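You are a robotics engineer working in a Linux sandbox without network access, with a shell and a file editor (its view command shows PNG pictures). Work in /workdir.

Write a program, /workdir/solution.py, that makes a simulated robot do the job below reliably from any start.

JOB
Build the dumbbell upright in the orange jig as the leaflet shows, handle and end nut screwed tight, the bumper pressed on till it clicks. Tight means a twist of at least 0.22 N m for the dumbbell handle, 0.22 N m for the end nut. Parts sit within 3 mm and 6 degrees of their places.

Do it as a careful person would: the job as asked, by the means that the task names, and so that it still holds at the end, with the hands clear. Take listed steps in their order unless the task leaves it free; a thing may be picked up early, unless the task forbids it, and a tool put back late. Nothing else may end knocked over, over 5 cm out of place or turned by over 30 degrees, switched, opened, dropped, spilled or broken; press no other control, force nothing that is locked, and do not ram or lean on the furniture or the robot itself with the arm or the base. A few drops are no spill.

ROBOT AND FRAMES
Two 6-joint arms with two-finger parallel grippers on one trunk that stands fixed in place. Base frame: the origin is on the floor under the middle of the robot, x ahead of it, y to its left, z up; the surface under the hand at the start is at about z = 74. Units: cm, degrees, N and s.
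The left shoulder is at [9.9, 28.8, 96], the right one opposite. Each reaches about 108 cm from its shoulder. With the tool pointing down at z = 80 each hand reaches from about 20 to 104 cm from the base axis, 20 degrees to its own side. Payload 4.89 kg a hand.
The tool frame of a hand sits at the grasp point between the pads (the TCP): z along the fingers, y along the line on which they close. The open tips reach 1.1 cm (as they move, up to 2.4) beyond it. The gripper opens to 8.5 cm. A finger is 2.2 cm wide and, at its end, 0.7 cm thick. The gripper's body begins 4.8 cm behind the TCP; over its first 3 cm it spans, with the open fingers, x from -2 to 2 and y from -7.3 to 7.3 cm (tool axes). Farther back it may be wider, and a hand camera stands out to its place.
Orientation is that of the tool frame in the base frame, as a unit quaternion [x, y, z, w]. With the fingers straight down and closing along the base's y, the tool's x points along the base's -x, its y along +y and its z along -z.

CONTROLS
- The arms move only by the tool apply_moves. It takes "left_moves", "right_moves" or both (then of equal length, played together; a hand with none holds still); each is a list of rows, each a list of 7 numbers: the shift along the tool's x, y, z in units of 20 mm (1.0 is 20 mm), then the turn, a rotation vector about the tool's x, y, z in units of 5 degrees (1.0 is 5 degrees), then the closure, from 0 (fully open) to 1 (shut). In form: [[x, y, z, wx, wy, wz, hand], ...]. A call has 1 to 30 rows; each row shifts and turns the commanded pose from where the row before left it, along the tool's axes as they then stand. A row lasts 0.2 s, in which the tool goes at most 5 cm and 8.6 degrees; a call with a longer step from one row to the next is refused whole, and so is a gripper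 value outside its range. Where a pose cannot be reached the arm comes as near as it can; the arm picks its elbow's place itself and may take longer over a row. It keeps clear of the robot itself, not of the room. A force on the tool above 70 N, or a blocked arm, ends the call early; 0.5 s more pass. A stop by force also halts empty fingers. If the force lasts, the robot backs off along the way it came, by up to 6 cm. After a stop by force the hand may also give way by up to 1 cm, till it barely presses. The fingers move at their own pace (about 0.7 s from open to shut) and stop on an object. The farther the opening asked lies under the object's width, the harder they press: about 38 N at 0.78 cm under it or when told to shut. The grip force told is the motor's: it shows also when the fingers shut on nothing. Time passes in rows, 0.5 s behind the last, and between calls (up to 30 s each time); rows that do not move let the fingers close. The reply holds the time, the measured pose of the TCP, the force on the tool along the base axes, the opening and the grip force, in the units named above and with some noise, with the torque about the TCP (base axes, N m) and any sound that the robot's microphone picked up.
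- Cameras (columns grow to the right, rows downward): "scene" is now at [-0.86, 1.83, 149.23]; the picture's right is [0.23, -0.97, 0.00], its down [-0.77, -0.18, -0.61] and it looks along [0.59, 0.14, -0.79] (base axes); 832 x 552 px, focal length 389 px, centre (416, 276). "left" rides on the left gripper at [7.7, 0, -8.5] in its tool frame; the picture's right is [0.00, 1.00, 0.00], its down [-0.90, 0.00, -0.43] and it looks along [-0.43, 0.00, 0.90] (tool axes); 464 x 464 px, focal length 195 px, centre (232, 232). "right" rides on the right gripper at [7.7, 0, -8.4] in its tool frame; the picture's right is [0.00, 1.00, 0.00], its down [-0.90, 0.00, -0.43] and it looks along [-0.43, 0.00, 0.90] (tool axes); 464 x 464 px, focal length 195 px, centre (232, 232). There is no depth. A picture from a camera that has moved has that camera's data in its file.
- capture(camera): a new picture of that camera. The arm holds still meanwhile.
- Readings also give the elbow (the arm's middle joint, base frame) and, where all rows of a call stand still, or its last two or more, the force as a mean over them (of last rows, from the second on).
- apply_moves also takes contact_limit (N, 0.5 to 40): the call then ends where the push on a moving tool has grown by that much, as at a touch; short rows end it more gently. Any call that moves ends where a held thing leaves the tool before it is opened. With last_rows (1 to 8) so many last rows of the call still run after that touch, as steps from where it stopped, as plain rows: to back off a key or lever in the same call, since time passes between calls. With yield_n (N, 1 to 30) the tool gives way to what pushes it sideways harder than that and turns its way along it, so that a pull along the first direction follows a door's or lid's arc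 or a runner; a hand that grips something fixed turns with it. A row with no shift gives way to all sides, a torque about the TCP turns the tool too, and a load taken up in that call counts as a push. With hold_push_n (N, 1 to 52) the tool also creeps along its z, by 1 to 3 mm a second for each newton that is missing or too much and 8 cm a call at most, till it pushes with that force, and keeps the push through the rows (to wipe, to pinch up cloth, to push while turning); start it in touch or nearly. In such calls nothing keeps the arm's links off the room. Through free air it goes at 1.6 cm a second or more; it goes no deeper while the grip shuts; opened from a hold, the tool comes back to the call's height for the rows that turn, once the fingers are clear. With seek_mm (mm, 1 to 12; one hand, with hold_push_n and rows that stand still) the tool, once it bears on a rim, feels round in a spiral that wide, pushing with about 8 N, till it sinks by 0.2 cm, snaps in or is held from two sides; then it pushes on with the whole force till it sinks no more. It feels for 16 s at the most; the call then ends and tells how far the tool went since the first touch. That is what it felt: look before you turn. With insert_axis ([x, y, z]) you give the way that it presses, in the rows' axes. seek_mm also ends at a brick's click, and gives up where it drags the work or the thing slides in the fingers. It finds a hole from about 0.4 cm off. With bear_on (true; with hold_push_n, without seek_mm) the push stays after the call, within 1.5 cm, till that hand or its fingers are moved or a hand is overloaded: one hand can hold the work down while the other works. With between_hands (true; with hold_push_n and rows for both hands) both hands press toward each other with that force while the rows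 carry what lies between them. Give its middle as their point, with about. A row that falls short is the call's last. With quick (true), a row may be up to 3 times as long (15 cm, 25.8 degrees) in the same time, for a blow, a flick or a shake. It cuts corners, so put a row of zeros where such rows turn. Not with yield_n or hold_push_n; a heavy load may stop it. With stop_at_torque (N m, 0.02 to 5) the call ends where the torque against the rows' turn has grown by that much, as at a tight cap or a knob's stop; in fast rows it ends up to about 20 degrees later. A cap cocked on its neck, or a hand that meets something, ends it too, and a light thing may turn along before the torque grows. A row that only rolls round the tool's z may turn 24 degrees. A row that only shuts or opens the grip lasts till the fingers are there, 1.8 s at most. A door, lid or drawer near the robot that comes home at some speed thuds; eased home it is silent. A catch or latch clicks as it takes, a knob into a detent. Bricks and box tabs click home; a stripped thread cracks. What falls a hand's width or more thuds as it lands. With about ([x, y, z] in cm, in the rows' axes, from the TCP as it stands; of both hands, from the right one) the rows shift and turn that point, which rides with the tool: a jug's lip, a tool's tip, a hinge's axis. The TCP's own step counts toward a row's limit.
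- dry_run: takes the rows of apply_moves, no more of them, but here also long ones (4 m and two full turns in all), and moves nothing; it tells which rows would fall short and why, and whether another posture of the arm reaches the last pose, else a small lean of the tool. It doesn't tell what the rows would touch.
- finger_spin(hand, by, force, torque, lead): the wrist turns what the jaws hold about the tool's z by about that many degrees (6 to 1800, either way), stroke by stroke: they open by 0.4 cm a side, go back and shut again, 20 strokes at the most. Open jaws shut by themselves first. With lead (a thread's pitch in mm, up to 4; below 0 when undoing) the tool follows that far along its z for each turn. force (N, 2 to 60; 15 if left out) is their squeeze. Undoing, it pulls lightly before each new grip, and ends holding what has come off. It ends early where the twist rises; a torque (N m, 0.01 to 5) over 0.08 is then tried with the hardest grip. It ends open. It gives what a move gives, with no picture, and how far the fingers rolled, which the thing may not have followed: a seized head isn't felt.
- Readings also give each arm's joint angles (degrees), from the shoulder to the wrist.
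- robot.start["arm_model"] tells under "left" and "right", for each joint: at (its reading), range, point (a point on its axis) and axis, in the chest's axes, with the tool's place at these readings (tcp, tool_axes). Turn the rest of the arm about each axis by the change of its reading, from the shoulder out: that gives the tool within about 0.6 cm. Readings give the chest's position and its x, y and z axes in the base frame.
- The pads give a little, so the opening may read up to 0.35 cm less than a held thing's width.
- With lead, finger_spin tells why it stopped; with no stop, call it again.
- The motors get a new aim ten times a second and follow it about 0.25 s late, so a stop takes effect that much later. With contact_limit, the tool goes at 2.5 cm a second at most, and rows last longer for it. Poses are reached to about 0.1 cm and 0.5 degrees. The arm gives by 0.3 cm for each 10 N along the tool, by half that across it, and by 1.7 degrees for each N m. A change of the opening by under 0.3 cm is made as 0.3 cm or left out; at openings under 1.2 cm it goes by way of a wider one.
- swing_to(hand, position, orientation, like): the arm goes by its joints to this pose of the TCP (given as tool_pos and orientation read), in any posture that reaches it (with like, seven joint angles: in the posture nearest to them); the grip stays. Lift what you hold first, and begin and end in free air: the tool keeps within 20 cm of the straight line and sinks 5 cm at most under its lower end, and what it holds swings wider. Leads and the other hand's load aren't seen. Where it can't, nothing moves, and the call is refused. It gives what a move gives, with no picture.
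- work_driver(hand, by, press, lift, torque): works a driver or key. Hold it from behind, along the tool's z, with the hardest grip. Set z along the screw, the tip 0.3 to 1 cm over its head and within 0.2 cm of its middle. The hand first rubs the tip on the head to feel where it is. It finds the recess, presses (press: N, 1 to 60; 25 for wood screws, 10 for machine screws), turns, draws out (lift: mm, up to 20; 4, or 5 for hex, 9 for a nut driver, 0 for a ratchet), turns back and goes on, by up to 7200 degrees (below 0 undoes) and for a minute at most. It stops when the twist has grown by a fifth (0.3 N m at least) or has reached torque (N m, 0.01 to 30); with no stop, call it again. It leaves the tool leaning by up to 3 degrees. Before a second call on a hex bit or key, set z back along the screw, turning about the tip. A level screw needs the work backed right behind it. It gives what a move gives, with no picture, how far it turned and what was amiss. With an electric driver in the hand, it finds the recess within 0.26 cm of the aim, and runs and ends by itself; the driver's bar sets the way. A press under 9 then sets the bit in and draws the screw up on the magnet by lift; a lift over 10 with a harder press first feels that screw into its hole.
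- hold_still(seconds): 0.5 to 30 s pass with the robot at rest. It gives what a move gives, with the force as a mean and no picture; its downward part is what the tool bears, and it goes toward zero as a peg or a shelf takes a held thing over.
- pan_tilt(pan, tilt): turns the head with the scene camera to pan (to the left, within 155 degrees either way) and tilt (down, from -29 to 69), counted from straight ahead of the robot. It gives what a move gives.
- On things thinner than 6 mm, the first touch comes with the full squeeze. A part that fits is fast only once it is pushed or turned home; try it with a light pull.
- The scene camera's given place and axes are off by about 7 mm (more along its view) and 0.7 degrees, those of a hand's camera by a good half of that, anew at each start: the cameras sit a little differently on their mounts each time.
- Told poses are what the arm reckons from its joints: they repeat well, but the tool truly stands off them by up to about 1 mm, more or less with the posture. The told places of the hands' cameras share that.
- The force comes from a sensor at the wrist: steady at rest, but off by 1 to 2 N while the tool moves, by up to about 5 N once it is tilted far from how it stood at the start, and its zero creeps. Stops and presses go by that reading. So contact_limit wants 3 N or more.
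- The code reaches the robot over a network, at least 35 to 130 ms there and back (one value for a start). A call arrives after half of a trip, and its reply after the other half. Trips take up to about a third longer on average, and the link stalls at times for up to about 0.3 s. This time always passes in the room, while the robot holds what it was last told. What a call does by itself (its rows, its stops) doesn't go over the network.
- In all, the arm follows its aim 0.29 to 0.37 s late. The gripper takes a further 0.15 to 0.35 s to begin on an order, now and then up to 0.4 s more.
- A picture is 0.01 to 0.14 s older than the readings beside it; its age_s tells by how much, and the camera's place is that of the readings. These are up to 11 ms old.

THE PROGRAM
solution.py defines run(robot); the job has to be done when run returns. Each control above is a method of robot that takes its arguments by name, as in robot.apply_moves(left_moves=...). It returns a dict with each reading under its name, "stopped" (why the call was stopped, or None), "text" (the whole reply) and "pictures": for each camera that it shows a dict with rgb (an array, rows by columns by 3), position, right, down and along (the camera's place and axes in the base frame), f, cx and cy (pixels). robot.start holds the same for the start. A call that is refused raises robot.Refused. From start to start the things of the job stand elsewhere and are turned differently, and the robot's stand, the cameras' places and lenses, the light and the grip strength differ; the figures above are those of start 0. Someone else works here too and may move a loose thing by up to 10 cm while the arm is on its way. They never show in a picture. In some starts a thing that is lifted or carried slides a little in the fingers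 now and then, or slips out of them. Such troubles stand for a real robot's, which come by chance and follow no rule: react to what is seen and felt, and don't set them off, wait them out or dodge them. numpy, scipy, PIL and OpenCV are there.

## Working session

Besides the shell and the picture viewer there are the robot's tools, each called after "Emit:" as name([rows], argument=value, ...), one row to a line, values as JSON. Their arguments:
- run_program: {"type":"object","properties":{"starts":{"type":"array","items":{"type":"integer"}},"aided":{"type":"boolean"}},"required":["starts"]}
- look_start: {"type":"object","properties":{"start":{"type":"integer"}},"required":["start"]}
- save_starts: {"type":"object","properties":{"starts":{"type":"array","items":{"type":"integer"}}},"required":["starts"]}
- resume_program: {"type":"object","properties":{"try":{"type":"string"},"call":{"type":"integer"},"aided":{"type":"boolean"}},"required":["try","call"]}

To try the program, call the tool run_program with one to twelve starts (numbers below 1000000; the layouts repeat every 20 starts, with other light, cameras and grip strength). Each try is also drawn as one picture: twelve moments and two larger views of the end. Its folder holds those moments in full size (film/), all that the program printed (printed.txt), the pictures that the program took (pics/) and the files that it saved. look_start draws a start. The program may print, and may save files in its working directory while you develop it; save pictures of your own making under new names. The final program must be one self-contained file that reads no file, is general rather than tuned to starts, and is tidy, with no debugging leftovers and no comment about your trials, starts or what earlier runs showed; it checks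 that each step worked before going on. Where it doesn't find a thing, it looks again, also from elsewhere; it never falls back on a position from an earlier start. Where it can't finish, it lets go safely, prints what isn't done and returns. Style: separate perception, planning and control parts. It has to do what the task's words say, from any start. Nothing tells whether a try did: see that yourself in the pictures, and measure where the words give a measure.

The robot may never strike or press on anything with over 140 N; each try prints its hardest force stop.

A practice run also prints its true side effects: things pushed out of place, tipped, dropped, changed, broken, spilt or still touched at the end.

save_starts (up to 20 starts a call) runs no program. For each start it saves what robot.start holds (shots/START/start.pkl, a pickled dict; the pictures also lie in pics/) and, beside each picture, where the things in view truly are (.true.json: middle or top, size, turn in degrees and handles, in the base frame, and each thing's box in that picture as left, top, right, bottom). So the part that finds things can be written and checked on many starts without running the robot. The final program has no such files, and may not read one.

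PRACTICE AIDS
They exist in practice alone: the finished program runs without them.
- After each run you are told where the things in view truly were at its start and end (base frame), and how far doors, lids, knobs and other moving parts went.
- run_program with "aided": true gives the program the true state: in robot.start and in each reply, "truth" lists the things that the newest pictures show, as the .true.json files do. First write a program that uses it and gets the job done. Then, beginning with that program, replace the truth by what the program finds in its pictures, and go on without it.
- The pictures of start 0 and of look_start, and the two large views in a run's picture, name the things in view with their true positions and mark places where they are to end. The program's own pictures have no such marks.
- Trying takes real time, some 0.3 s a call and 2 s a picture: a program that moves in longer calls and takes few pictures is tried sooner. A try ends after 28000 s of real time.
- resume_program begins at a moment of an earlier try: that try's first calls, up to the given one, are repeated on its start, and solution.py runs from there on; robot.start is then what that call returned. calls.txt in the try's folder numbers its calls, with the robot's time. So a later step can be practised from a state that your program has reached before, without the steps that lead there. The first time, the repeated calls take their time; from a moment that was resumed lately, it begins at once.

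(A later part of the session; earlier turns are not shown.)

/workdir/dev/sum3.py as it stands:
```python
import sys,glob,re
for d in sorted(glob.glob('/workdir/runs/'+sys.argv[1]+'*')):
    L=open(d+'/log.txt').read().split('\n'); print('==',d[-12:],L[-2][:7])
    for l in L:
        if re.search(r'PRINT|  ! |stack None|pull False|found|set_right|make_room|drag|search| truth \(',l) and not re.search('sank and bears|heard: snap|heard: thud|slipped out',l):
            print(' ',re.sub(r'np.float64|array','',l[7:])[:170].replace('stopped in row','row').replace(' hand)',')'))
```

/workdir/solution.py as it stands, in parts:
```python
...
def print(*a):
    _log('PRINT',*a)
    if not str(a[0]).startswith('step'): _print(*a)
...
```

```bash
cd /workdir; python dev/sum3.py 042 | grep -v "set_right handle\|is built" | cut -c1-140
```

```text
== 42_start3164  811.1 
  c51 found ('head', ([69.47, 17.79]), -83, 0, 0.0, (20.0))
  c64 found ('nut', ([51.45, 17.53]), -123, 0, 0.0, (22.0))
  c101   ! left row 6 (left): the held thing left the tool [] [58.81 21.39 81.04] 0.56
  c113 found
  c122 found ('yellow', ([57.12, 27.09]), -101, 0, 0.0, (36.4))
  c275 PRINT step 9: the fingers did not close on the yellow part
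  c287 found ('yellow', ([51.29, 22.46]), 11, 0, 0.0, (35.5))
== 42_start3165  745.4 
== 42_start3166  703.3 
== 42_start3167  706.5 
== 42_start3168  956.8 
  c69   ! left row 5 (left): the held thing left the tool [] [67.35 11.1  81.05] 3.52
  c81 found ('green', ([67.08, 11.01]), 71, 0, 0.0, (28.0))
  c272   ! left row 10 (left): the held thing left the tool [] [48.03 13.3  81.11] 3.56
  c284 found ('green', ([46.22,  6.97]), -169, 0, 0.0, (30.0))
  c327 found ('nut', ([58.59,  9.78]), 76, 90, 0.0, (13.5))
  c327 set_right nut [58.59  9.78]
  c349 found ('nut', ([62.35, -0.15]), 85, 90, 0.0, (15.3))
  c349 set_right nut [62.35 -0.15]
  c368 found ('nut', ([61.9 ,  0.07]), -145, 0, 0.0, (24.3))
== 42_start3169  692.8 
  c124 PRINT step 6: the handle part is not as it was seen
== 42_start3170  912.4 
  c148 found ('handle', ([70.39,  0.73]), -15, 0, 0.0, (29.1))
  c162 PRINT step 6: the handle part has slid far in the fingers
  c164 PRINT step 6: the handle part is fast on the stack
  c241 found ('blue', ([58.31,  0.93]), 21, 0, 0.0, (34.0))
  c268   ! left row 3 (left): the held thing left the tool [] [73.33 19.98 81.06] 4.03
  c280 found ('yellow', ([73.32, 19.9 ]), -176, 0, 0.0, (31.9))
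  c290   ! left row 3 (left): the held thing left the tool [] [73.32 19.99 81.05] 3.99
  c302 found ('yellow', ([73.22, 20.19]), 93, 0, 0.0, (31.8))
  c314   ! left row 4 (left): the held thing left the tool [] [63.25 28.73 91.04] 1.05
  c326 found ('yellow', ([63.37, 29.23]), -171, 0, 0.0, (33.8))
== 42_start3171  675.0 
== 42_start3176  927.4 
  c64   ! right row 3 (right): the held thing left the tool [] [79.71 -3.46 81.12] 3.56
  c76 found ('green', ([79.54, -3.05]), 54, 0, 0.0, (27.7))
  c100   ! left row 7 (left): the held thing left the tool [] [52.37 32.06 81.12] 1.57
  c112 found ('yellow', ([49.51, 39.  ]), 176, 0, 0.0, (35.3))
  c120   ! left row 3 (left): the held thing left the tool [] [65.11 46.45 81.03] 3.25
  c132 found ('yellow', ([65.33, 46.24]), -144, 0, 0.0, (35.3))
  c170 PRINT step 5: the fingers met something above the red part
  c182 found ('red', ([66.39, 41.9 ]), -152, 0, 0.0, (39.7))
  c242 found
  c255 found ('handle', ([65.88,  3.96]), -163, 0, 0.0, (34.7))
== 42_start3180  750.1 
== 42_start3187  738.9 
== 42_start3193 1057.3 
  c50   ! right row 5 (right): the held thing left the tool [] [62.76 13.76 86.46] 0.00
  c61 found
  c70 found ('head', ([61.42,  0.43]), -95, 104, 0.0, (18.3))
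  c70 set_right head [61.42  0.43]
  c91 found ('head', ([46.67, 19.94]), 177, 0, 0.0, (24.2))
  c158   ! left row 4 (left): the held thing left the tool [] [58.34 21.55 80.91] 0.00
  c170 found ('red', ([56.1, 26.2]), 144, 0, 0.0, (41.1))
  c339   ! right row 5 (right): the held thing left the tool [] [63.56  1.58 81.21] 0.00
  c353 found ('nut', ([69.11, -0.92]), 23, 180, 0.0, (22.3))
  c353 set_right nut [69.11 -0.92]
  c371 found ('nut', ([64.89, -3.88]), 150, 90, 0.0, (17.6))
  c371 set_right nut [64.89 -3.88]
  c395 found ('nut', ([64.05, -4.98]), 141, 0, 0.0, (22.0))
```

```bash
cd /workdir && grep -i "snap\|press" runs/042_start3176/log.txt | tail -20; cat build.py; wc -l src/*.py
```

```text
 920.5 c468   ! left  ['heard: snap'] [ 62.78  13.75 102.91] 0.00
 921.4 c469 press 20.00 0.14 [0.8 1.  0.3] heard: snap
import sys,glob,base64,re
extra=''; files=sorted(glob.glob('src/*.py'))
for a in sys.argv[1:]:
    if a.endswith('.pkl'): extra+=f"\nRESUME={base64.b64encode(open(a,'rb').read())!r}\nRESUME_CALL={int(re.findall(r's([0-9]+).pkl',a)[0])}\n"
    else: files.append(a)
text=''.join(open(p).read() for p in files)
if len(sys.argv)==1: text=re.sub(r'\n *def log\(self.*\n.*pass\n','',re.sub(r' *self\.log\(.*\n','',text))
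open('solution.py','w').write(text.rstrip()+'\n'+extra)
   264 src/00_model.py
   351 src/10_perception.py
   217 src/11_measuring.py
   169 src/12_examining.py
   225 src/20_planning.py
   293 src/21_choices.py
   195 src/30_control.py
   147 src/31_rig.py
   136 src/32_handling.py
   326 src/40_job.py
  2323 total
```

```bash
cd /workdir && python build.py && awk 'length>120' solution.py; python -c "import solution; print('ok')"; grep -n "self.log\|debug\|pickle\|open(" solution.py; python -m pyflakes solution.py 2>&1 | head; wc solution.py; sed -n 1,620p solution.py | head -c 29000
```

```text
ok
python3.13: No module named pyflakes
  2309  14193 116445 solution.py
"""Builds the dumbbell of the leaflet upright in the orange jig.

Parts of this file: the model of the job, perception, planning, control, and the job itself.
Lengths are in cm, angles in degrees, all in the robot's base frame.  A pose of a hand is
(x, y, z, yaw, pitch): fingers down, pitched about their closing line, then turned about the vertical.
"""
import functools
import itertools
from collections import namedtuple
from dataclasses import dataclass

import cv2
import numpy as np
from scipy.ndimage import gaussian_filter1d
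from scipy.optimize import least_squares
from scipy.spatial.transform import Rotation

# ======================================================================================
# Model of the job
# ======================================================================================

TABLE = 74.0
UP = np.array([0.0, 0.0, 1.0])
FULL_OPENING = 8.5
SLIDE, LONG_SLIDE = 1.3, 5.0    # how far a flat part, and a long one, may slide in fingers that still hold it

# radius and height of a part's main body, how far up from its underside its middle is, and the width gripped
Shape = namedtuple('Shape', 'radius height middle width')
SHAPES = {
    'head': Shape(2.3, 1.7, 3.8, 1.16),
    'green': Shape(2.35, 1.0, 0.5, 4.7),
    'yellow': Shape(2.55, 1.12, 0.56, 5.1),
    'blue': Shape(2.75, 1.23, 0.62, 5.5),
    'red': Shape(2.95, 1.37, 0.68, 5.9),
    'handle': Shape(1.95, 17.45, 6.45, 2.8),
    'nut': Shape(2.3, 1.7, 0.85, 4.0),
    'bumper': Shape(1.65, 1.2, 0.6, 3.3),
}
HEXAGONS = ('head', 'nut')
DISCS = ('green', 'yellow', 'blue', 'red')
LEAFLET_ORDER = ('head',) + DISCS + ('handle',) + DISCS[::-1] + ('nut', 'bumper')
HANDLE_STEP, NUT_STEP = LEAFLET_ORDER.index('handle'), LEAFLET_ORDER.index('nut')

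JIG_RADIUS, JIG_HEIGHT, JIG_FLOOR, JIG_TAB = 4.56, 1.93, 0.63, 5.4
POCKET_FLATS, HEX_FLATS, HEX_FACE_FLATS = 4.19, 4.0, 3.82
STUD_RADIUS, TIP_RADIUS, HEAD_LENGTH = 0.58, 0.49, 7.6
NUT_LENGTH, BOSS_RADIUS, HUB_RADIUS = 2.4, 1.05, 1.25
THREAD_PITCH = 0.175
Section = namedtuple('Section', 'start end radius')
SOCKET, GRIP, NECK = Section(0.0, 1.9, 1.95), Section(2.75, 8.45, 1.42), Section(8.45, 10.6, 1.3)
COLLAR, TOP_STUD = Section(10.6, 11.65, 1.9), Section(11.65, 17.45, STUD_RADIUS)
HANDLE_MIDDLE = SHAPES['handle'].middle
LEAFLET_WIDTH, LEAFLET_HEIGHT, LEAFLET_LEAN, LEAFLET_DEPTH = 42.0, 26.4, 15.0, 19.3


class Trouble(Exception):
    """A step did not go as it should."""
    weight = 1          # toward giving that step up


class NotFound(Trouble):
    weight = 5


@dataclass(eq=False)
class Part:
    """A loose part.  Its axis leans by `tilt` toward `yaw`; if it doesn't lean, `yaw` is toward a flat."""
    kind: str
    at: np.ndarray              # where its middle is
    yaw: float = 0.0
    tilt: float = 0.0
    rise: float = 0.0           # how far its lowest point is above the table
    score: float = 0.0
    doubtful: bool = False      # it may lie anyhow, and has to be looked at from several sides
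    confirmed: bool = False     # such a look has shown it just where it was thought to be

    @property
    def axis(self):
        return leaning(self.yaw, self.tilt)

    @property
    def middle(self):
        return lifted(self.at, TABLE + self.rise + resting_height(self.kind, self.tilt))

    @property
    def stands(self):
        """Upright on the table."""
        return self.tilt == 0 and self.rise == 0

    @property
    def askew(self):
        """Not as parts are laid out: upright on the table, or the handle lying on it."""
        return self.rise > 0 or self.tilt not in ((0, 90) if self.kind == 'handle' else (0,))

    def point(self, along):
        """The point of its axis this far from its underside."""
        return self.middle + (along - SHAPES[self.kind].middle) * self.axis


def unit(angle):
    """The level unit vector(s) at this angle."""
    a = np.radians(angle)
    return np.stack([np.cos(a), np.sin(a)], -1)


def bearing(vector):
    return np.degrees(np.arctan2(vector[..., 1], vector[..., 0]))


def wrap(angle, period=360.0):
    return (angle + period / 2) % period - period / 2


def length(vectors):
    return np.linalg.norm(vectors, axis=-1)


def lifted(xy, z):
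    """Level points with a height added."""
    xy = np.asarray(xy, float)
    return np.concatenate([xy, np.broadcast_to(z, xy.shape[:-1])[..., None]], -1)


def leaning(yaw, tilt):
    """The unit vector(s) that lean from the vertical by `tilt` toward `yaw`."""
    cos, sin = np.moveaxis(unit(tilt), -1, 0)
    return lifted(unit(yaw) * sin[..., None], cos)


def sections(kind):
    """A part as cylinders along its axis, from its underside up."""
    if kind == 'handle':
        return [SOCKET, GRIP, NECK, COLLAR, TOP_STUD]
    body = Section(0.0, SHAPES[kind].height, SHAPES[kind].radius)
    tops = {'head': [Section(body.end, HEAD_LENGTH, STUD_RADIUS)], 'nut': [Section(body.end, NUT_LENGTH, BOSS_RADIUS)]}
    return [body] + tops.get(kind, [])


def resting_height(kind, tilt):
    """How high the middle of a part is above the ground that it touches at this tilt."""
    cos, sin = np.moveaxis(unit(tilt), -1, 0)
    widest = HEX_FLATS / 2 if kind in HEXAGONS else np.inf
    return np.max([min(section.radius, widest) * np.abs(sin) - (along - SHAPES[kind].middle) * cos
                   for section in sections(kind) for along in section[:2]], 0)


def tip_reach(opening):
    """How far the finger tips stand beyond the TCP at this opening."""
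    return 1.07 + 5.715 * (np.sqrt(1 - (opening / 11.43 - 0.093) ** 2) - 0.759)


def by_stud(part):
    """Whether a part is gripped by its stud."""
    return part.kind == 'head' or (part.kind == 'handle' and part.tilt < 20)


def grip_width(part):
    return 2 * STUD_RADIUS if by_stud(part) else SHAPES[part.kind].width


def slide_room(kind):
    return LONG_SLIDE if kind in ('head', 'handle') else SLIDE


def leaflet_corners(leaflet):
    """Foot line, top edge and back foot of a leaflet given as (x, y, angle) of its foot line's middle."""
    back, along = unit(leaflet[2]), unit(leaflet[2] + 90) * LEAFLET_WIDTH / 2
    profile = ((0, 0), (LEAFLET_LEAN, LEAFLET_HEIGHT), (LEAFLET_DEPTH, 0))
    return np.array([[*(leaflet[:2] + depth * back + side * along), TABLE + height]
                     for depth, height in profile for side in (1, -1)])


def outline(part):
    """A loose part as upright cylinders (x, y, radius, top)."""
    cos, sin = np.abs(unit(part.tilt))
    cylinders = []
    for start, end, radius in sections(part.kind):
        count = 1 + int((end - start) * sin / 1.4)
        half = (end - start) / count / 2
        for x, y, z in (part.point(along) for along in np.linspace(start + half, end - half, count)):
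            cylinders.append((x, y, radius, z + radius * sin + half * cos))
    return cylinders


def part_spheres(part):
    """A loose part as the centres and radii of spheres."""
    spheres, across = [], np.array([leaning(part.yaw, part.tilt + 90), lifted(unit(part.yaw + 90), 0.0)])
    for start, end, radius in sections(part.kind):
        ball = min(radius, (end - start) / 2)
        rim = (radius - ball) * unit(np.arange(0, 360, 30)) @ across if radius > ball else np.zeros((1, 3))
        for along in np.linspace(start + ball, end - ball, 1 + int((end - start) / ball - 1.5)):
            spheres += [(*centre, ball) for centre in part.point(along) + rim]
    return np.array(spheres)[:, :3], np.array(spheres)[:, 3]


def seat_height(step):
    """Where the underside of the leaflet's part number `step` belongs."""
    rise = {'handle': COLLAR.end}
    return TABLE + JIG_FLOOR + sum(rise.get(kind, SHAPES[kind].height) for kind in LEAFLET_ORDER[:step])


def stud_tip(step):
    """The height of the tip over which part number `step` goes."""
    if step <= HANDLE_STEP:
        return seat_height(0) + HEAD_LENGTH if step else TABLE + JIG_HEIGHT
    if step <= NUT_STEP:
        return seat_height(HANDLE_STEP) + SHAPES['handle'].height
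    return seat_height(NUT_STEP) + NUT_LENGTH


class World:
    """What is known of the work place."""

    def __init__(self):
        self.table = None       # the outline of its top, counter-clockwise
        self.leaflet = None     # (x, y, angle) of the middle of its foot line
        self.jig = None
        self.jig_yaw = None     # toward one of its tabs, which is also toward a flat of its pocket
        self.parts = []         # the loose parts on the table
        self.built = 0          # how many of the leaflet's parts are in place
        self.set_on = False     # the next part is on the others, but not yet fastened
        self.slack = 0.0        # how far that part still has to go down
        self.nut_yaw = 0.0      # toward a flat of the nut, once it is on
        self.upset = False      # something has fallen, so parts may lie anyhow
        self.refuted = []       # (kind, place) where a close look showed no such part

    def tower(self, built=None):
        """The jig and what stands in it as upright cylinders (x, y, radius, top)."""
        built = self.built + self.set_on if built is None else built
        levels = [(JIG_RADIUS, TABLE + JIG_HEIGHT)]
        levels += [(SHAPES[kind].radius, seat_height(step + 1)) for step, kind in enumerate(LEAFLET_ORDER[:built])]
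        if 0 < built < len(LEAFLET_ORDER):
            levels.append((STUD_RADIUS, stud_tip(built) + self.slack))
        tabs = [(*(self.jig + side * JIG_TAB * unit(self.jig_yaw)), 1.4, TABLE + 0.8) for side in (1, -1)]
        return [(*self.jig, radius, top) for radius, top in levels] + tabs

    def inside_table(self, xy):
        """How far level points lie inside the table's outline."""
        edge = np.roll(self.table, -1, 0) - self.table
        inward = np.stack([-edge[:, 1], edge[:, 0]], 1) / length(edge)[:, None]
        return ((np.asarray(xy)[..., None, :] - self.table) * inward).sum(-1).min(-1)

    def inside_walls(self, xy):
        """How far level points lie inside the table's far and side edges, where walls may be."""
        return self.inside_table(np.stack([np.maximum(xy[..., 0], self.table[:, 0].mean()), xy[..., 1]], -1))

    def known(self, kind):
        return [part for part in self.parts if part.kind == kind]

    def is_refuted(self, kind, xy):
        return any(kind == other and length(xy - place) < 2.0 for other, place in self.refuted)

    def add(self, part):
        """Enters a part that was seen from close by, in place of what was less well known of it."""
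        rivals = sorted(self.known(part.kind), key=lambda other: (length(other.at - part.at) > 3.0, not other.doubtful))
        if rivals and (len(rivals) >= self.wanted(part.kind) or length(rivals[0].at - part.at) < 3.0):
            self.parts.remove(rivals[0])
        self.parts.append(part)

    def wanted(self, kind):
        """How many parts of this kind are still to be fitted."""
        return LEAFLET_ORDER[self.built + self.set_on:].count(kind)


# ======================================================================================
# Perception
# ======================================================================================

# hue (angle in the plane of red-blue and magenta-green), its tolerance, and the least saturation
COLOURS = {'green': (-94, 25, 0.2), 'yellow': (-34, 20, 0.2), 'orange': (8, 20, 0.22),
           'red': (41, 12, 0.2), 'blue': (175, 35, 0.15)}
TABLE_GREEN = 0.13      # how much greener the table top is than grey
PLAIN_KINDS = ('head', 'nut', 'bumper')
BALL = np.array([p for p in np.mgrid[-1:2, -1:2, -1:2].reshape(3, -1).T if p.any()], float)
BALL /= length(BALL)[:, None]


def ramp(value, low, high):
    return np.clip((value - low) / (high - low), 0, 1).astype(np.float32)


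def circle(radius, z, count=16):
    return lifted(radius * unit(np.arange(count) * 360 / count), z)


def placed(points, places):
    """Points of a thing's own frame at each place (x, y, yaw) on the table."""
    ahead, aside = unit(places[:, None, 2]), unit(places[:, None, 2] + 90)
    return lifted(places[:, None, :2] + points[:, :1] * ahead + points[:, 1:2] * aside, TABLE + points[:, 2])


class View:
    """A picture with its camera, and maps of how well each pixel fits each material."""

    def __init__(self, picture, mount, offset):
        self.rgb = np.asarray(picture['rgb'], np.float32)
        u, _, v = np.linalg.svd(np.array([picture['right'], picture['down'], picture['along']], float))
        self.told_axes, self.told_position = u @ v, np.array(picture['position'], float) + offset
        self.focal, self.centre = picture['f'], np.array([picture['cx'], picture['cy']]) - 0.5
        self.seen = np.ones(self.rgb.shape[:2], np.float32)
        self.maps = {}
        self.correct(mount)

    def correct(self, mount):
        """Applies a shift and a turn of the camera in its own axes."""
        self.position = self.told_position + mount[:3] @ self.told_axes
        self.axes = Rotation.from_rotvec(mount[3:], degrees=True).as_matrix() @ self.told_axes

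    def project(self, points):
        local = (points - self.position) @ self.axes.T
        return np.clip(local[..., :2] / np.maximum(local[..., 2:], 1e-3), -40, 40) * self.focal + self.centre

    def sample(self, image, points):
        pixels = self.project(points).astype(np.float32).reshape(-1, 2)
        padded = np.pad(pixels, ((0, -len(pixels) % 1024), (0, 0))).reshape(-1, 1024, 2)
        return cv2.remap(image, padded, None, cv2.INTER_LINEAR).ravel()[:len(pixels)].reshape(points.shape[:-1])

    def hide(self, points):
        """Leaves out the pixels that a convex thing with these points covers."""
        points = points[(points - self.position) @ self.axes[2] > 1.0]
        if len(points) > 2:
            cv2.fillConvexPoly(self.seen, cv2.convexHull(self.project(points).round().astype(np.int32)), 0.0)

    def hide_spheres(self, centres, radii):
        for centre, radius in zip(centres, radii):
            if length(centre - self.position) > radius + 1:
                self.hide(centre + radius * BALL)

    def hide_cylinders(self, cylinders, margin):
        for x, y, radius, top in cylinders:
            self.hide(np.vstack([circle(radius + margin, TABLE), circle(radius + margin, top)]) + [x, y, 0])

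    def hide_leaflet(self, leaflet):
        corners = leaflet_corners(leaflet)
        share = np.linspace(0, 1, 12)[:, None, None, None]
        points = (corners[:, None] * share + corners * (1 - share)).reshape(-1, 3)
        self.hide((points[:, None] + 0.8 * BALL[::3]).reshape(-1, 3))

    def read_colours(self, table_points):
        """Makes the maps, with the colours taken against those of the table at these points."""
        log = np.log(cv2.GaussianBlur(self.rgb, (0, 0), 0.7) + 8)
        magenta = (log[..., 0] + log[..., 2]) / 2 - log[..., 1]
        warmth, light = (log[..., 0] - log[..., 2]) / 2, log.mean(2)
        points = table_points[self.sample(self.seen, table_points) > 0.99]
        if len(points) < 30:
            raise Trouble('the table is not in view')
        greenest = self.sample(magenta, points)
        points = points[np.abs(greenest - np.percentile(greenest, 30)) < 0.04]
        table_magenta, table_warmth = np.median(self.sample(magenta, points)), np.median(self.sample(warmth, points))
        magenta, warmth = magenta - table_magenta, warmth - table_warmth
        balanced = self.rgb * np.exp([0.025 - table_warmth, table_magenta + TABLE_GREEN, table_warmth - 0.025])
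        chroma = (balanced @ [[0.5, 0.5], [-1, 0], [0.5, -0.5]]).astype(np.float32)
        top = ((np.abs(magenta) < 0.045) & (np.abs(warmth) < 0.14)).astype(np.float32)
        weight = cv2.blur(top * self.seen, (41, 41)) + 1e-3
        light -= (cv2.blur(top * self.seen * light, (41, 41)) + 1e-3 * np.median(self.sample(light, points))) / weight
        hue = np.degrees(np.arctan2(magenta - TABLE_GREEN, warmth + 0.025))
        saturation = np.hypot(magenta - TABLE_GREEN, warmth + 0.025)
        for name, (angle, tolerance, least) in COLOURS.items():
            self.maps[name] = (ramp(np.abs(wrap(hue - angle)), tolerance + 4, tolerance - 4)
                               * ramp(saturation, least - 0.04, least + 0.06))
        plain = ramp(magenta, 0.025, 0.095) * ramp(saturation, 0.27, 0.19)
        self.maps.update(table=top, plain=plain, light=light, magenta=magenta, chroma=chroma,
                         dark=ramp(light, -0.4, -0.8) * ramp(saturation, 0.4, 0.3))

    def share(self, name, points):
        """The mean of a map over the last axis of the points, and the share of them that is in view."""
        seen = self.sample(self.seen, points)
        return (self.sample(self.maps[name], points) * seen).sum(-1) / (seen.sum(-1) + 0.3), seen.mean(-1)

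    def match(self, probes, places):
        """How well a thing, told by probes (map, points, weight), fits at each place; 0 where it is hidden."""
        shares = [self.share(name, placed(points, places)) for name, points, _ in probes]
        score = sum(weight * mean for (_, _, weight), (mean, _) in zip(probes, shares))
        return np.where(shares[0][1] > 0.7, score, 0.0)

    def best_match(self, probes, places, spread):
        """The best of these places, refined within `spread` (x, y, yaw), and its score."""
        best = places[np.argmax(self.match(probes, places))]
        offsets = np.mgrid[-2:3, -2:3, -2:3].reshape(3, -1).T / 2
        for scale in (1.0, 0.4):
            near = best + np.unique(offsets * spread * scale, axis=0)
            score = self.match(probes, near)
            best = near[score >= score.max() - 0.01].mean(0)
        return best, float(score.max())

    def bearings(self, xy):
        """Places that face away from the camera."""
        return np.column_stack([xy, bearing(xy - self.position[:2])])


# ---- finding things ----

def patch(along, across, z):
    return np.array([(s, a, z) for s in along for a in across], float)


def round_probes(name, radius, hole, z):
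    inside = np.vstack([circle(radius - 0.35, z), circle((radius + hole) / 2 - 0.1, z)])
    return [(name, inside, 1.0), (name, circle(radius + 0.7, z, 24), -0.7)]


def handle_probes(lying):
    grip, stud = np.linspace(3.2, 8.0, 7), np.linspace(12.6, 16.8, 6)
    steel = (0.4, 1.2, 2.1, 9.0, 9.8, 10.6, 11.2)
    probes = [('dark', patch(grip, (-0.9, 0, 0.9), 0), 0.45), ('plain', patch(steel, (-0.6, 0.6), 0), 0.35),
              ('plain', patch(stud, (0,), 0), 0.3), ('dark', patch(steel[1:-2], (-0.5, 0.5), 0), -0.2),
              ('plain', np.vstack([patch(grip, (-2.3, 2.3), 0), patch(stud, (-1.4, 1.4), 0)]), -0.5)]
    if lying:
        probes.append(('plain', patch((-1.6, -2.6), (-0.5, 0.5), 0), -0.15))
        return [(name, points + [-HANDLE_MIDDLE, 0, SOCKET.radius], weight) for name, points, weight in probes]
    return [(name, points[:, ::-1], weight) for name, points, weight in probes]


def part_probes(part):
    if part.kind == 'handle' and part.tilt:
        return handle_probes(True)
    if part.kind == 'handle':
        body, stud = np.linspace(0.5, COLLAR.end, 8), np.linspace(*TOP_STUD[:2], 6)
        inside = np.vstack([patch(body, (-1.0, 1.0), 0), patch(stud, (0,), 0)])[:, ::-1]
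        inside = np.vstack([inside, circle(1.5, COLLAR.end, 12)])
        return [('plain', inside, 1.0), ('plain', patch(body, (-2.7, 2.7), 0)[:, ::-1], -0.7)]
    if part.kind in DISCS:
        return round_probes(part.kind, SHAPES[part.kind].radius, HUB_RADIUS, SHAPES[part.kind].middle)
    return round_probes('plain', 1.8, 0.0, 1.0) + [('plain', circle(3.8, 1.0, 24), -0.3)]


def leaflet_probes():
    across, half = np.linspace(-19, 19, 20), LEAFLET_WIDTH / 2
    rise = np.linspace(0.02, 0.2, 5)[:, None] * [LEAFLET_LEAN, 0, LEAFLET_HEIGHT]
    paper = np.vstack([patch((0.4,), across, 0.7), rise + [0, half - 0.8, 0], rise - [0, half - 0.8, 0]])
    beside = np.vstack([rise + [0, half + 1.5, 0], rise - [0, half + 1.5, 0]])
    return [('plain', paper, 1.0), ('plain', patch((-1.0,), across, 0), -0.6), ('plain', beside, -0.3)]


def level_grid(low, high, spacing):
    return np.mgrid[low[0]:high[0]:spacing, low[1]:high[1]:spacing].reshape(2, -1).T


def table_grid(world, spacing, margin):
    """Points on the table, this far from its edges and clear of the foot of any wall."""
    grid = level_grid(world.table.min(0), world.table.max(0), spacing)
    return grid[(world.inside_table(grid) > margin) & (world.inside_walls(grid) > 6.0)]


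def with_yaws(xy, yaws):
    return np.column_stack([np.repeat(xy, len(yaws), 0), np.tile(yaws, len(xy))])


def find_table(view):
    """The outline of the table top."""
    grid = level_grid((5, -110), (135, 110), 0.5)
    mask = (view.sample(view.maps['table'], lifted(grid, TABLE)) > 0.5).astype(np.uint8).reshape(260, -1)
    mask = cv2.morphologyEx(cv2.medianBlur(mask, 5), cv2.MORPH_OPEN, np.ones((7, 7), np.uint8))
    count, labels, stats, _ = cv2.connectedComponentsWithStats(mask)
    if count < 2:
        raise Trouble('the table is not in view')
    points = grid[labels.ravel() == 1 + np.argmax(stats[1:, cv2.CC_STAT_AREA])].astype(np.float32)
    corners = cv2.boxPoints(cv2.minAreaRect(points)).astype(float)
    return corners[np.argsort(bearing(corners - corners.mean(0)))]


def find_leaflet(view, grid):
    """The leaflet's foot line (x, y, angle), or None."""
    edge = (view.sample(view.maps['plain'], lifted(grid + [1.5, 0], TABLE)) > 0.5) \
        & (view.sample(view.maps['table'], lifted(grid - [1.5, 0], TABLE)) > 0.5)
    if not edge.any():
        return None
    place, score = view.best_match(leaflet_probes(), with_yaws(grid[edge][::2], np.arange(-24, 25, 3)), (1, 2, 3))
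    return place if score > 0.55 else None


def find_round(view, probes, grid, least, apart):
    """The places of round things, best first, with their scores."""
    name, inside, _ = probes[0]
    near = view.sample(cv2.dilate(view.maps[name] * view.seen, np.ones((3, 3))),
                       lifted(grid + [1.3, 0.9], TABLE + inside[0, 2])) > 0.3
    near |= view.sample(view.maps[name], lifted(grid - [1.3, 0.9], TABLE + inside[0, 2])) > 0.3
    near |= view.sample(view.maps[name], lifted(grid, TABLE + inside[0, 2])) > 0.3
    places, found = with_yaws(grid[near], [0.0]), []
    score = view.match(probes, places) if len(places) else np.zeros(0)
    while len(places) and score.max() > least:
        place, best = view.best_match(probes, places[[np.argmax(score)]], (0.5, 0.5, 0))
        found.append((place[:2], best))
        far = length(places[:, :2] - place[:2]) > apart
        places, score = places[far], score[far]
    return found


def find_jig(view, grid):
    found = find_round(view, round_probes('orange', JIG_RADIUS, 2.0, JIG_HEIGHT), grid, 0.4, 9.0)
    return found[0][0] if found else None


def find_tabs(views, jig, yaws):
    """Which of these directions is that of the jig's two bolting tabs."""
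    along = (-5.9, -5.1, 5.1, 5.9)
    probes = [('orange', patch(along, (-0.7, 0.7), 0.4), 1.0), ('orange', patch(along, (-2.0, 2.0), 0.4), -1.0)]
    return yaws[np.argmax(sum(view.match(probes, with_yaws(jig[None], yaws)) for view in views))]


def toward_stud(view, place):
    """The place (x, y, yaw) of a lying handle, turned end for end if its stud shows beyond the grip's other end."""
    stud, grip = np.linspace(12.6, 16.8, 8) - HANDLE_MIDDLE, (GRIP.start + GRIP.end) / 2 - HANDLE_MIDDLE
    ends = [place, np.r_[place[:2] + 2 * grip * unit(place[2]), place[2] + 180]]
    evidence = []
    for end in ends:
        near = end + np.outer(np.arange(-9, 10, 1.5), [0, 0, 1])
        on, seen = view.share('plain', placed(patch(stud, (0,), SOCKET.radius), near))
        beside = view.share('plain', placed(patch(stud, (-1.5, 1.5), SOCKET.radius), near))[0]
        evidence.append(((on - beside) * seen).max())
    return ends[int(evidence[1] > evidence[0] + 0.25)]


def find_handle(view, grid):
    best = None
    for lying, z in ((True, SOCKET.radius), (False, HANDLE_MIDDLE)):
        xy = grid[view.share('dark', placed(circle(0.7, z, 6), with_yaws(grid, [0.0])))[0] > 0.6]
        if len(xy):
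            places = with_yaws(xy, np.arange(0, 360, 6)) if lying else view.bearings(xy)
            place, score = view.best_match(handle_probes(lying), places, (0.5, 0.5, 5 * lying))
            if score > (0.55 if best is None else best.score):
                place = toward_stud(view, place) if lying else place
                best = Part('handle', place[:2], place[2], 90.0 * lying, score=score)
    return best


def plain_evidence(view, xy):
    """How much a grey or black blob looks like the head, the nut and the bumper."""
    place = view.bearings(xy[None])
    light = np.median(view.sample(view.maps['light'], placed(circle(0.9, 1.0), place)))
    wide = view.share('plain', placed(patch((-0.4, 0, 0.4), (-1.85, 1.85), 1.5), place))[0][0]
    steel = np.clip(light + 0.65, -0.5, 0.5) * 2 + (wide - 0.4)
    stud = np.array([(0, 0, z) for z in np.linspace(5.6, 7.4, 6)])
    ray = placed(stud, place)[0, -1] - view.position
    shown = HEAD_LENGTH * length(ray[:2]) / abs(ray[2]) > 3.2
    on, seen = view.share('plain', placed(stud, place))
    beside = view.share('plain', placed(np.vstack([stud + [0, 1.5, 0], stud - [0, 1.5, 0]]), place))[0]
    studded = float((on[0] - beside[0] - 0.25 * (1 - beside[0])) * seen[0]) if shown else 0.0
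    return {'head': steel + studded, 'nut': steel - studded, 'bumper': -steel - studded}


def name_plain_parts(view, blobs, world):
    """Gives each wanted kind to the blob that looks most like it; where another naming is as good, with doubt."""
    evidence = [plain_evidence(view, xy) for xy, _ in blobs]
    for known in world.parts:
        for (xy, _), marks in zip(blobs, evidence):
            if known.kind in marks and length(known.at - xy) < 2.0:
                marks[known.kind] += 0.15 if known.doubtful else 0.4
    kinds = [kind for kind in PLAIN_KINDS if world.wanted(kind)]
    worth = {pick: sum(evidence[i][kind] + 1.5 * blobs[i][1] for i, kind in zip(pick, kinds) if i >= 0)
             for pick in itertools.product(range(-1, len(blobs)), repeat=len(kinds))
             if all(pick.count(i) == 1 for i in pick if i >= 0)}
    best = max(worth, key=worth.get)
    rivals = [pick for pick in worth if worth[pick] > worth[best] - 0.3]
    return [Part(kind, blobs[i][0], score=blobs[i][1], doubtful=any(i in pick and pick[n] != i for pick in rivals))
            for n, (i, kind) in enumerate(zip(best, kinds)) if i >= 0]


def find_parts(view, grid, world, least):
    """The wanted parts that this view shows at the points of the grid with at least this score."""
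    parts = [Part(kind, xy, score=score) for kind in DISCS for xy, score in
             find_round(view, part_probes(Part(kind, None)), grid, least, 3.5)[:world.wanted(kind)]]
    seen = view.seen.copy()
    handle = find_handle(view, grid) if world.wanted('handle') else None
    if handle and handle.score > least + 0.2:
        parts.append(handle)
    for part in parts:
        view.hide_cylinders(outline(part), 0.2)
    blobs = find_round(view, part_probes(Part('nut', None)), grid, least + 0.1, 3.0)[:5]
    parts += name_plain_parts(view, blobs, world)
    view.seen = seen
    return parts


def looks_its_kind(view, part, world):
    """False if a close view shows that a grey part is rather another of the grey ones."""
    if part.kind not in PLAIN_KINDS:
        return True
    evidence = plain_evidence(view, part.at)
    return max(evidence[kind] for kind in PLAIN_KINDS if world.wanted(kind)) < evidence[part.kind] + 0.25


def find_strays(view, world, kind):
    """Places with the material of this kind that no known part explains, the clearest first."""
    for part in world.parts:
        only_hub = part.kind in DISCS and part.kind != kind
        view.hide_cylinders([(*part.at, HUB_RADIUS, part.middle[2] + 0.6)] if only_hub else outline(part), 0.4)
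    grid = table_grid(world, 0.5, 2.5)
    grid = grid[length(grid - view.position[:2]) < 1.6 * (view.position[2] - TABLE)]
    probes = [(kind if kind in DISCS else 'plain', np.vstack([circle(0.4, 1.5, 6), circle(0.9, 1.5, 10)]), 1.0)]
    return [xy for xy, _ in find_round(view, probes, grid, 0.45, 4.0) if not world.is_refuted(kind, xy)]


def take_stock(view, world):
    """Lists the loose parts anew.  A known part stays as it is known unless bare table shows in its place."""
    view.hide_leaflet(world.leaflet)
    view.hide_cylinders(world.tower(), 0.4)
    found = [part for part in find_parts(view, table_grid(world, 0.5, 3.0), world, 0.35)
             if not world.is_refuted(part.kind, part.at)]
    parts = []
    for known in world.parts:
        same = [part for part in found if part.kind == known.kind and (known.askew or known.tilt == part.tilt)
                and length(known.at - part.at) < (2.3 if known.stands else 3.0)]
        bare, shown = view.share('table', known.middle + circle(1.0, 0.0))
        if same:
            found.remove(same[0])
        if same or bare < 0.7
```

```bash
cd /workdir && cat src/40_job.py
```

```text
# ======================================================================================
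# The job
# ======================================================================================

TIGHT, TIGHT_ENOUGH = 0.42, 0.30    # N m: what is aimed at, and what will do where the fingers slip first
STIFF = 0.1                         # N m: the rise of the twist at which quick turning ends
ROLL_RANGE = 150.0
THREAD_ENTRY = {'handle': 0.53, 'nut': 1.05}    # how far above its seat a thread begins to take
NUDGES = ((0, 0), (0.15, 0), (-0.15, 0), (0, 0.15), (0, -0.15), (0.3, 0), (-0.3, 0), (0, 0))
MOST_TROUBLES, MOST_ACTIONS = 14, 60            # for any one of the leaflet's steps


class Job(Handler):
    """The leaflet's steps."""

    def __init__(self, robot):
        super().__init__(robot)
        self.fitter, self.spot = None, None     # the arm that set the last part on, and its pose then
        self.astray = None                      # a part gone astray that has not been looked for yet
        self.doubted = set()                    # the steps whose parts have been examined on the stack

    def check_stack(self, arm, yaw):
        """Looks down on the stack and returns its axis.  If the last part doesn't show, its step is opened again."""
        world, last = self.world, self.world.built - 1
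        self.travel(arm, stack_look(world, world.built, yaw), FULL_OPENING)
        axis = measure_stack(self.hand_view(arm, table_only=False), world, last)
        self.log('stack', None if axis is None else axis - world.jig)
        if axis is None and LEAFLET_ORDER[last] not in THREAD_ENTRY and last not in self.doubted:
            self.doubted.add(last)
            world.built = last
            raise Astray(LEAFLET_ORDER[last], world.jig, 'does not show on top of the stack')
        return world.jig if axis is None else axis

    def fit(self, grasp, step):
        """Takes a part and sets it on the stack."""
        world, part, arm = self.world, grasp.part, self.arms[grasp.side]

        def seat_yaw(grasp):
            over = station(world, arm.side, step, station_yaws(world, grasp))
            if over is None:
                raise Trouble('the jig is out of reach')
            return over[3]
        yaw = seat_yaw(grasp)
        axis = self.check_stack(arm, yaw) if step else world.jig
        self.take(grasp, lambda: direct_grasp(world, part, step, [arm.side]))
        seat = seat_pose(arm.hold, step, axis, yaw if step else seat_yaw(arm.hold))
        self.fitter, self.spot = arm, seat
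        self.bring(arm, seat, step)
        self.spot, world.set_on = np.array([*arm.position, *seat[3:]]), True
        arm.release(max(grip_width(part) + 1.5, 5.3))

    def bring(self, arm, seat, step):
        """Lowers the held part onto its stud, or into the jig; where it meets the rim, it tries beside."""
        kind, rim = LEAFLET_ORDER[step], stud_tip(step) - seat_height(step)
        over = rim + slide_room(kind) + HOVER
        self.travel(arm, raised(seat, over))
        hanging = arm.force[2]
        for nudge in NUDGES:
            pose = seat + np.array([*(tool_axes(seat)[:2, :2] @ nudge), 0, 0, 0])
            arm.go_exactly(raised(pose, over))
            arm.heard = ''
            if not arm.touch(raised(pose, -0.6)):
                raise Unforeseen(f'there is nothing under the {kind} part')
            height = arm.position[2] - seat[2]
            self.log('touch', kind, nudge, height, rim, arm.force, arm.torque)
            if height > stud_tip(step) - seat_height(step) + SLIDE + 0.3:
                raise Trouble(f'the {kind} part has slid far in the fingers')
            if kind in THREAD_ENTRY:
                entered = self.start_thread(arm, kind, hanging)
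            elif kind == 'bumper':
                entered = self.start_bumper(arm)
            elif kind == 'head' and height > rim - 0.6:
                entered = arm.push(10.0, rows=5, seek_mm=4) - seat[2] < min(max(rim, height) - 0.6, SLIDE)
                self.log('seek', arm.position - seat[:3], arm.force)
            else:
                for limit in (8.0, 12.0):
                    if 0.3 < arm.position[2] - seat[2] < rim - 0.3:
                        arm.touch(raised(pose, -0.6), limit)
                        self.log('again', arm.position[2] - seat[2], arm.force)
                entered = arm.position[2] - seat[2] < min(rim - 0.6, SLIDE + 0.2)
            if entered:
                return
            rim = max(rim, height)
            over = rim + 0.8
            arm.go(arm.at_height(seat[2] + over), step=1.0)
        raise Trouble(f'the {kind} part does not go on')

    def holds_fast(self, arm, hanging):
        """Whether the gripped part resists a light pull.  `hanging` is the upward force while it hangs free."""
        pose = arm.pose.copy()
        stopped = not arm.move(raised(pose, 0.8), step=0.1, contact_limit=9.0)
        fast = stopped or arm.position[2] < pose[2] + 0.3 or arm.force[2] < hanging - 3.5
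        self.log('pull', fast, arm.position[2] - pose[2], arm.force, hanging)
        if fast:
            arm.play([arm.row(shift=(0, 0, np.clip(-GIVE * arm.force[2], 0, 0.3)))])
        return fast

    # ---- threads ----

    def stroke(self, arm, free):
        """Turns the gripped part on as far as the wrist goes.  True if the twist over `free` rose on the way."""
        for end in (0.0, -ROLL_RANGE):
            before = arm.roll_angle
            if before > end + 5:
                stopped = not arm.roll(before - end, 7.0, hold_push_n=4.0, stop_at_torque=STIFF)
                arm.take_pose_as_told()
                self.world.slack = max(self.world.slack - (before - arm.roll_angle) * THREAD_PITCH / 360, 0.0)
                self.world.nut_yaw = arm.pose[3] + 30
                self.log('stroke', before - arm.roll_angle, stopped, self.world.slack, arm.position[2], arm.force, arm.torque[2] - free, arm.opening)
                if stopped or arm.torque[2] - free > 1.5 * STIFF:
                    return True
        return False

    def start_thread(self, arm, kind, hanging):
        """Gives the held part a first turn.  True if its thread has taken."""
        self.world.slack = THREAD_ENTRY[kind]
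        self.stroke(arm, arm.torque[2])
        return self.holds_fast(arm, hanging)

    def reach_round(self, arm, pose, opening):
        """Brings the open fingers round the top of the stack.  They turn back with the palm clear of the stud."""
        if length(arm.pose[:2] - pose[:2]) > 1.0 or arm.pose[2] > pose[2] + 3.0:
            self.travel(arm, raised(pose, 8.0), opening)
        elif abs(pose[3] - arm.pose[3]) > 5:
            arm.go(arm.at_height(max(arm.pose[2], pose[2] + 0.8)))
            arm.roll(arm.pose[3] - pose[3], 20.0)
        arm.go_exactly(pose)

    def tighten(self, arm, free):
        """Turns on by small steps.  True once the twist over `free` is that of a tight thread."""
        twists = []
        while len(twists) < 16 and arm.roll_angle > -ROLL_RANGE - 8:
            arm.roll(float(np.clip((TIGHT + 0.05 - (twists or [0.2])[-1]) * 20, 2, 6)), 2.0)
            twists.append(arm.torque[2] - free)
            self.world.nut_yaw = arm.pose[3] + 30
            slipping = len(twists) > 4 and twists[-1] < twists[-4] + 0.02
            if twists[-1] > TIGHT or (slipping and min(twists[-4:]) > TIGHT_ENOUGH):
                self.log('twists', np.array(twists))
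                return True
        self.log('twists', np.array(twists))
        return False

    def screw(self, arm, step):
        """Screws the handle by its collar, or the nut by its flats, stroke by stroke till it is tight."""
        world, kind = self.world, LEAFLET_ORDER[step]
        width, tips = (2 * COLLAR.radius, COLLAR.start + 0.3) if kind == 'handle' else (HEX_FLATS, 0.3)
        top_yaw = heading_at(arm.side, self.spot[:2]) + ROLL_RANGE + 10
        for _ in range(12):
            yaw = top_yaw - ((top_yaw - world.nut_yaw - 30) % 60 if kind == 'nut' else 10)
            height = seat_height(step) + world.slack + tips + tip_reach(width)
            self.reach_round(arm, np.array([*self.spot[:2], height, yaw, 0.0]), width + 1.5)
            free = arm.torque[2]
            gripped = arm.grip(width)
            tight = gripped and self.stroke(arm, free) and self.tighten(arm, free)
            arm.release(width + 1.5)
            if not gripped:
                raise Trouble(f'the fingers did not close on the {kind}')
            if tight:
                return
        raise Trouble(f'the {kind} does not get tight')

    # ---- the bumper ----

    def start_bumper(self, arm):
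        """Pushes the held bumper onto the boss as far as its soft grip allows."""
        if not has_clicked(arm.heard):
            arm.push(20.0)
        return True

    def press(self, arm, step):
        """Presses on the bumper with the shut fingers till it clicks."""
        if has_clicked(arm.heard):
            return
        world, top = self.world, np.array([*self.spot[:2], seat_height(step + 1) + tip_reach(0), self.spot[3], 0.0])
        self.rise_clear(arm)
        arm.set_opening(0.0)
        self.travel(arm, raised(top, 2.0))
        if arm.touch(raised(top, -0.7)) and arm.position[2] > top[2] - 0.3:
            self.log('top', arm.position[2] - top[2])
            for force in (20.0, 35.0, 50.0):
                height = arm.push(force) - top[2]
                self.log('press', force, height, arm.force, arm.heard)
                if has_clicked(arm.heard):
                    return
            if height < 0.05:
                return
        world.set_on, world.upset = False, True
        world.parts.append(Part('bumper', world.jig, rise=seat_height(step) - TABLE, doubtful=True))
        raise Trouble('the bumper does not click on')

    # ---- going through the leaflet ----

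    def rise_clear(self, arm):
        """Draws the fingers up clear of the stack."""
        top = max(cylinder[3] for cylinder in self.world.tower())
        arm.go(arm.at_height(max(arm.pose[2], top + tip_reach(0) + 1.5)), step=2.0)

    def fasten(self, step):
        """Finishes the step whose part has been set on."""
        world, arm = self.world, self.fitter
        if LEAFLET_ORDER[step] in THREAD_ENTRY:
            self.screw(arm, step)
        elif LEAFLET_ORDER[step] == 'bumper':
            self.press(arm, step)
        world.built, world.set_on, world.slack = step + 1, False, 0.0
        self.rise_clear(arm)
        if world.built == len(LEAFLET_ORDER):
            self.check_stack(arm, self.spot[3])

    def recover(self):
        """Finds the part that has gone astray.  It may have come down on its place."""
        world, kind, place = self.world, self.astray.kind, self.astray.place
        self.astray, step = None, world.built
        if length(place - world.jig) < 8.0:
            self.examine(Part(kind, world.jig, rise=seat_height(step) - TABLE))
        for part in world.known(kind):
            if kind == LEAFLET_ORDER[step] and is_seated(part, world, step):
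                world.parts.remove(part)
                world.set_on = True
        if len(world.known(kind)) < world.wanted(kind):
            self.search(kind, place)

    def advance(self):
        """Does the next thing toward the leaflet's next step."""
        world, sides = self.world, self.sides
        step, kind = world.built, LEAFLET_ORDER[world.built]
        if world.set_on:
            return self.fasten(step)
        if self.astray:
            return self.recover()
        for part in world.parts:
            if part.doubtful:
                return self.examine(part)
        for part in world.parts:
            if part.askew and (length(part.at - world.jig) < 10.0 or kind == 'handle') and not cover_of(world, part):
                return self.set_right(part, anywhere)
        if not world.known(kind):
            return self.search(kind, world.jig)
        if kind == 'handle' and self.stage_one():
            return
        part = choose_part(world, kind, sides)

        def suits(moved):
            return direct_grasp(world, moved, step, sides, without=part)
        grasp = direct_grasp(world, part, step, sides)
        if grasp:
            self.fit(grasp, step)
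        elif not part.stands:
            self.set_right(part, suits)
        elif not self.relay(part, suits):
            self.make_room(part)

    def free_hands(self):
        """Sets down what a hand holds, and draws each hand back from what it is close to."""
        for arm in self.arms.values():
            if arm.hold:
                if arm.wary or length(arm.pose[:2] - self.world.jig) < JIG_RADIUS:
                    self.lift(arm)
                self.set_down(arm)
            elif length(arm.pose[:3] - park_pose(arm.side)[:3]) > 3:
                arm.release(max(arm.told_opening, arm.opening + 1.0))
                gap = min(Space(self.world, arm.side).clearance(arm.pose, width)[0] for width in (arm.opening, 0.0))
                if arm.wary or arm.pose[2] < TABLE + 9 or gap < 1.2:
                    arm.go(within_reach(arm.side, backed(arm.pose, 7.0)), step=2.0)

    def take_note(self, trouble):
        """Draws the conclusions from what went wrong."""
        world, kind = self.world, LEAFLET_ORDER[self.world.built]
        print(f'step {world.built + 1}: {trouble}')
        if isinstance(trouble, Astray):
            self.astray, world.upset, world.refuted = trouble, True, []
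        elif isinstance(trouble, Unforeseen):
            for arm in self.arms.values():
                arm.wary = True
        elif isinstance(trouble, Stuck):
            arm, part = self.arms[trouble.grasp.side], trouble.grasp.part
            if part.kind == kind and length(arm.pose[:2] - world.jig) < 0.5:
                self.fitter, self.spot, world.set_on = arm, arm.pose.copy(), True
                world.slack, world.nut_yaw = 0.8 * THREAD_ENTRY.get(kind, 0.0), arm.pose[3] + 30
            else:
                world.parts.append(part)

    def do_step(self, step):
        troubles, unsure = 0, len(self.world.parts) < len(LEAFLET_ORDER) - step
        for _ in range(MOST_ACTIONS):
            try:
                if unsure:
                    self.free_hands()
                    self.survey()
                    unsure = False
                self.advance()
            except Trouble as trouble:
                if self.world.built <= step:
                    self.take_note(trouble)
                troubles, unsure = troubles + trouble.weight, True
            if self.world.built > step:
                return
            if troubles >= MOST_TROUBLES:
                break
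        raise Trouble(f'step {step + 1} could not be done')

    def build(self):
        self.find_work_place()
        self.calibrate()
        while self.world.built < len(LEAFLET_ORDER):
            self.do_step(self.world.built)

    def withdraw(self):
        """Leaves the hands empty and clear of the work."""
        for action in (self.free_hands, *(lambda arm=arm: self.park(arm) for arm in self.arms.values())):
            try:
                action()
            except Trouble as trouble:
                print(f'on withdrawing: {trouble}')


def run(robot):
    job = Job(robot)
    try:
        job.build()
    except Exception as error:      # whatever it was, the hands still have to let go and withdraw
        print(f'stopped: {error!r}')
    if job.world.jig is not None:
        job.withdraw()
    left = LEAFLET_ORDER[job.world.built:]
    print('not done: ' + ', '.join(left) if left else 'the dumbbell is built')
```

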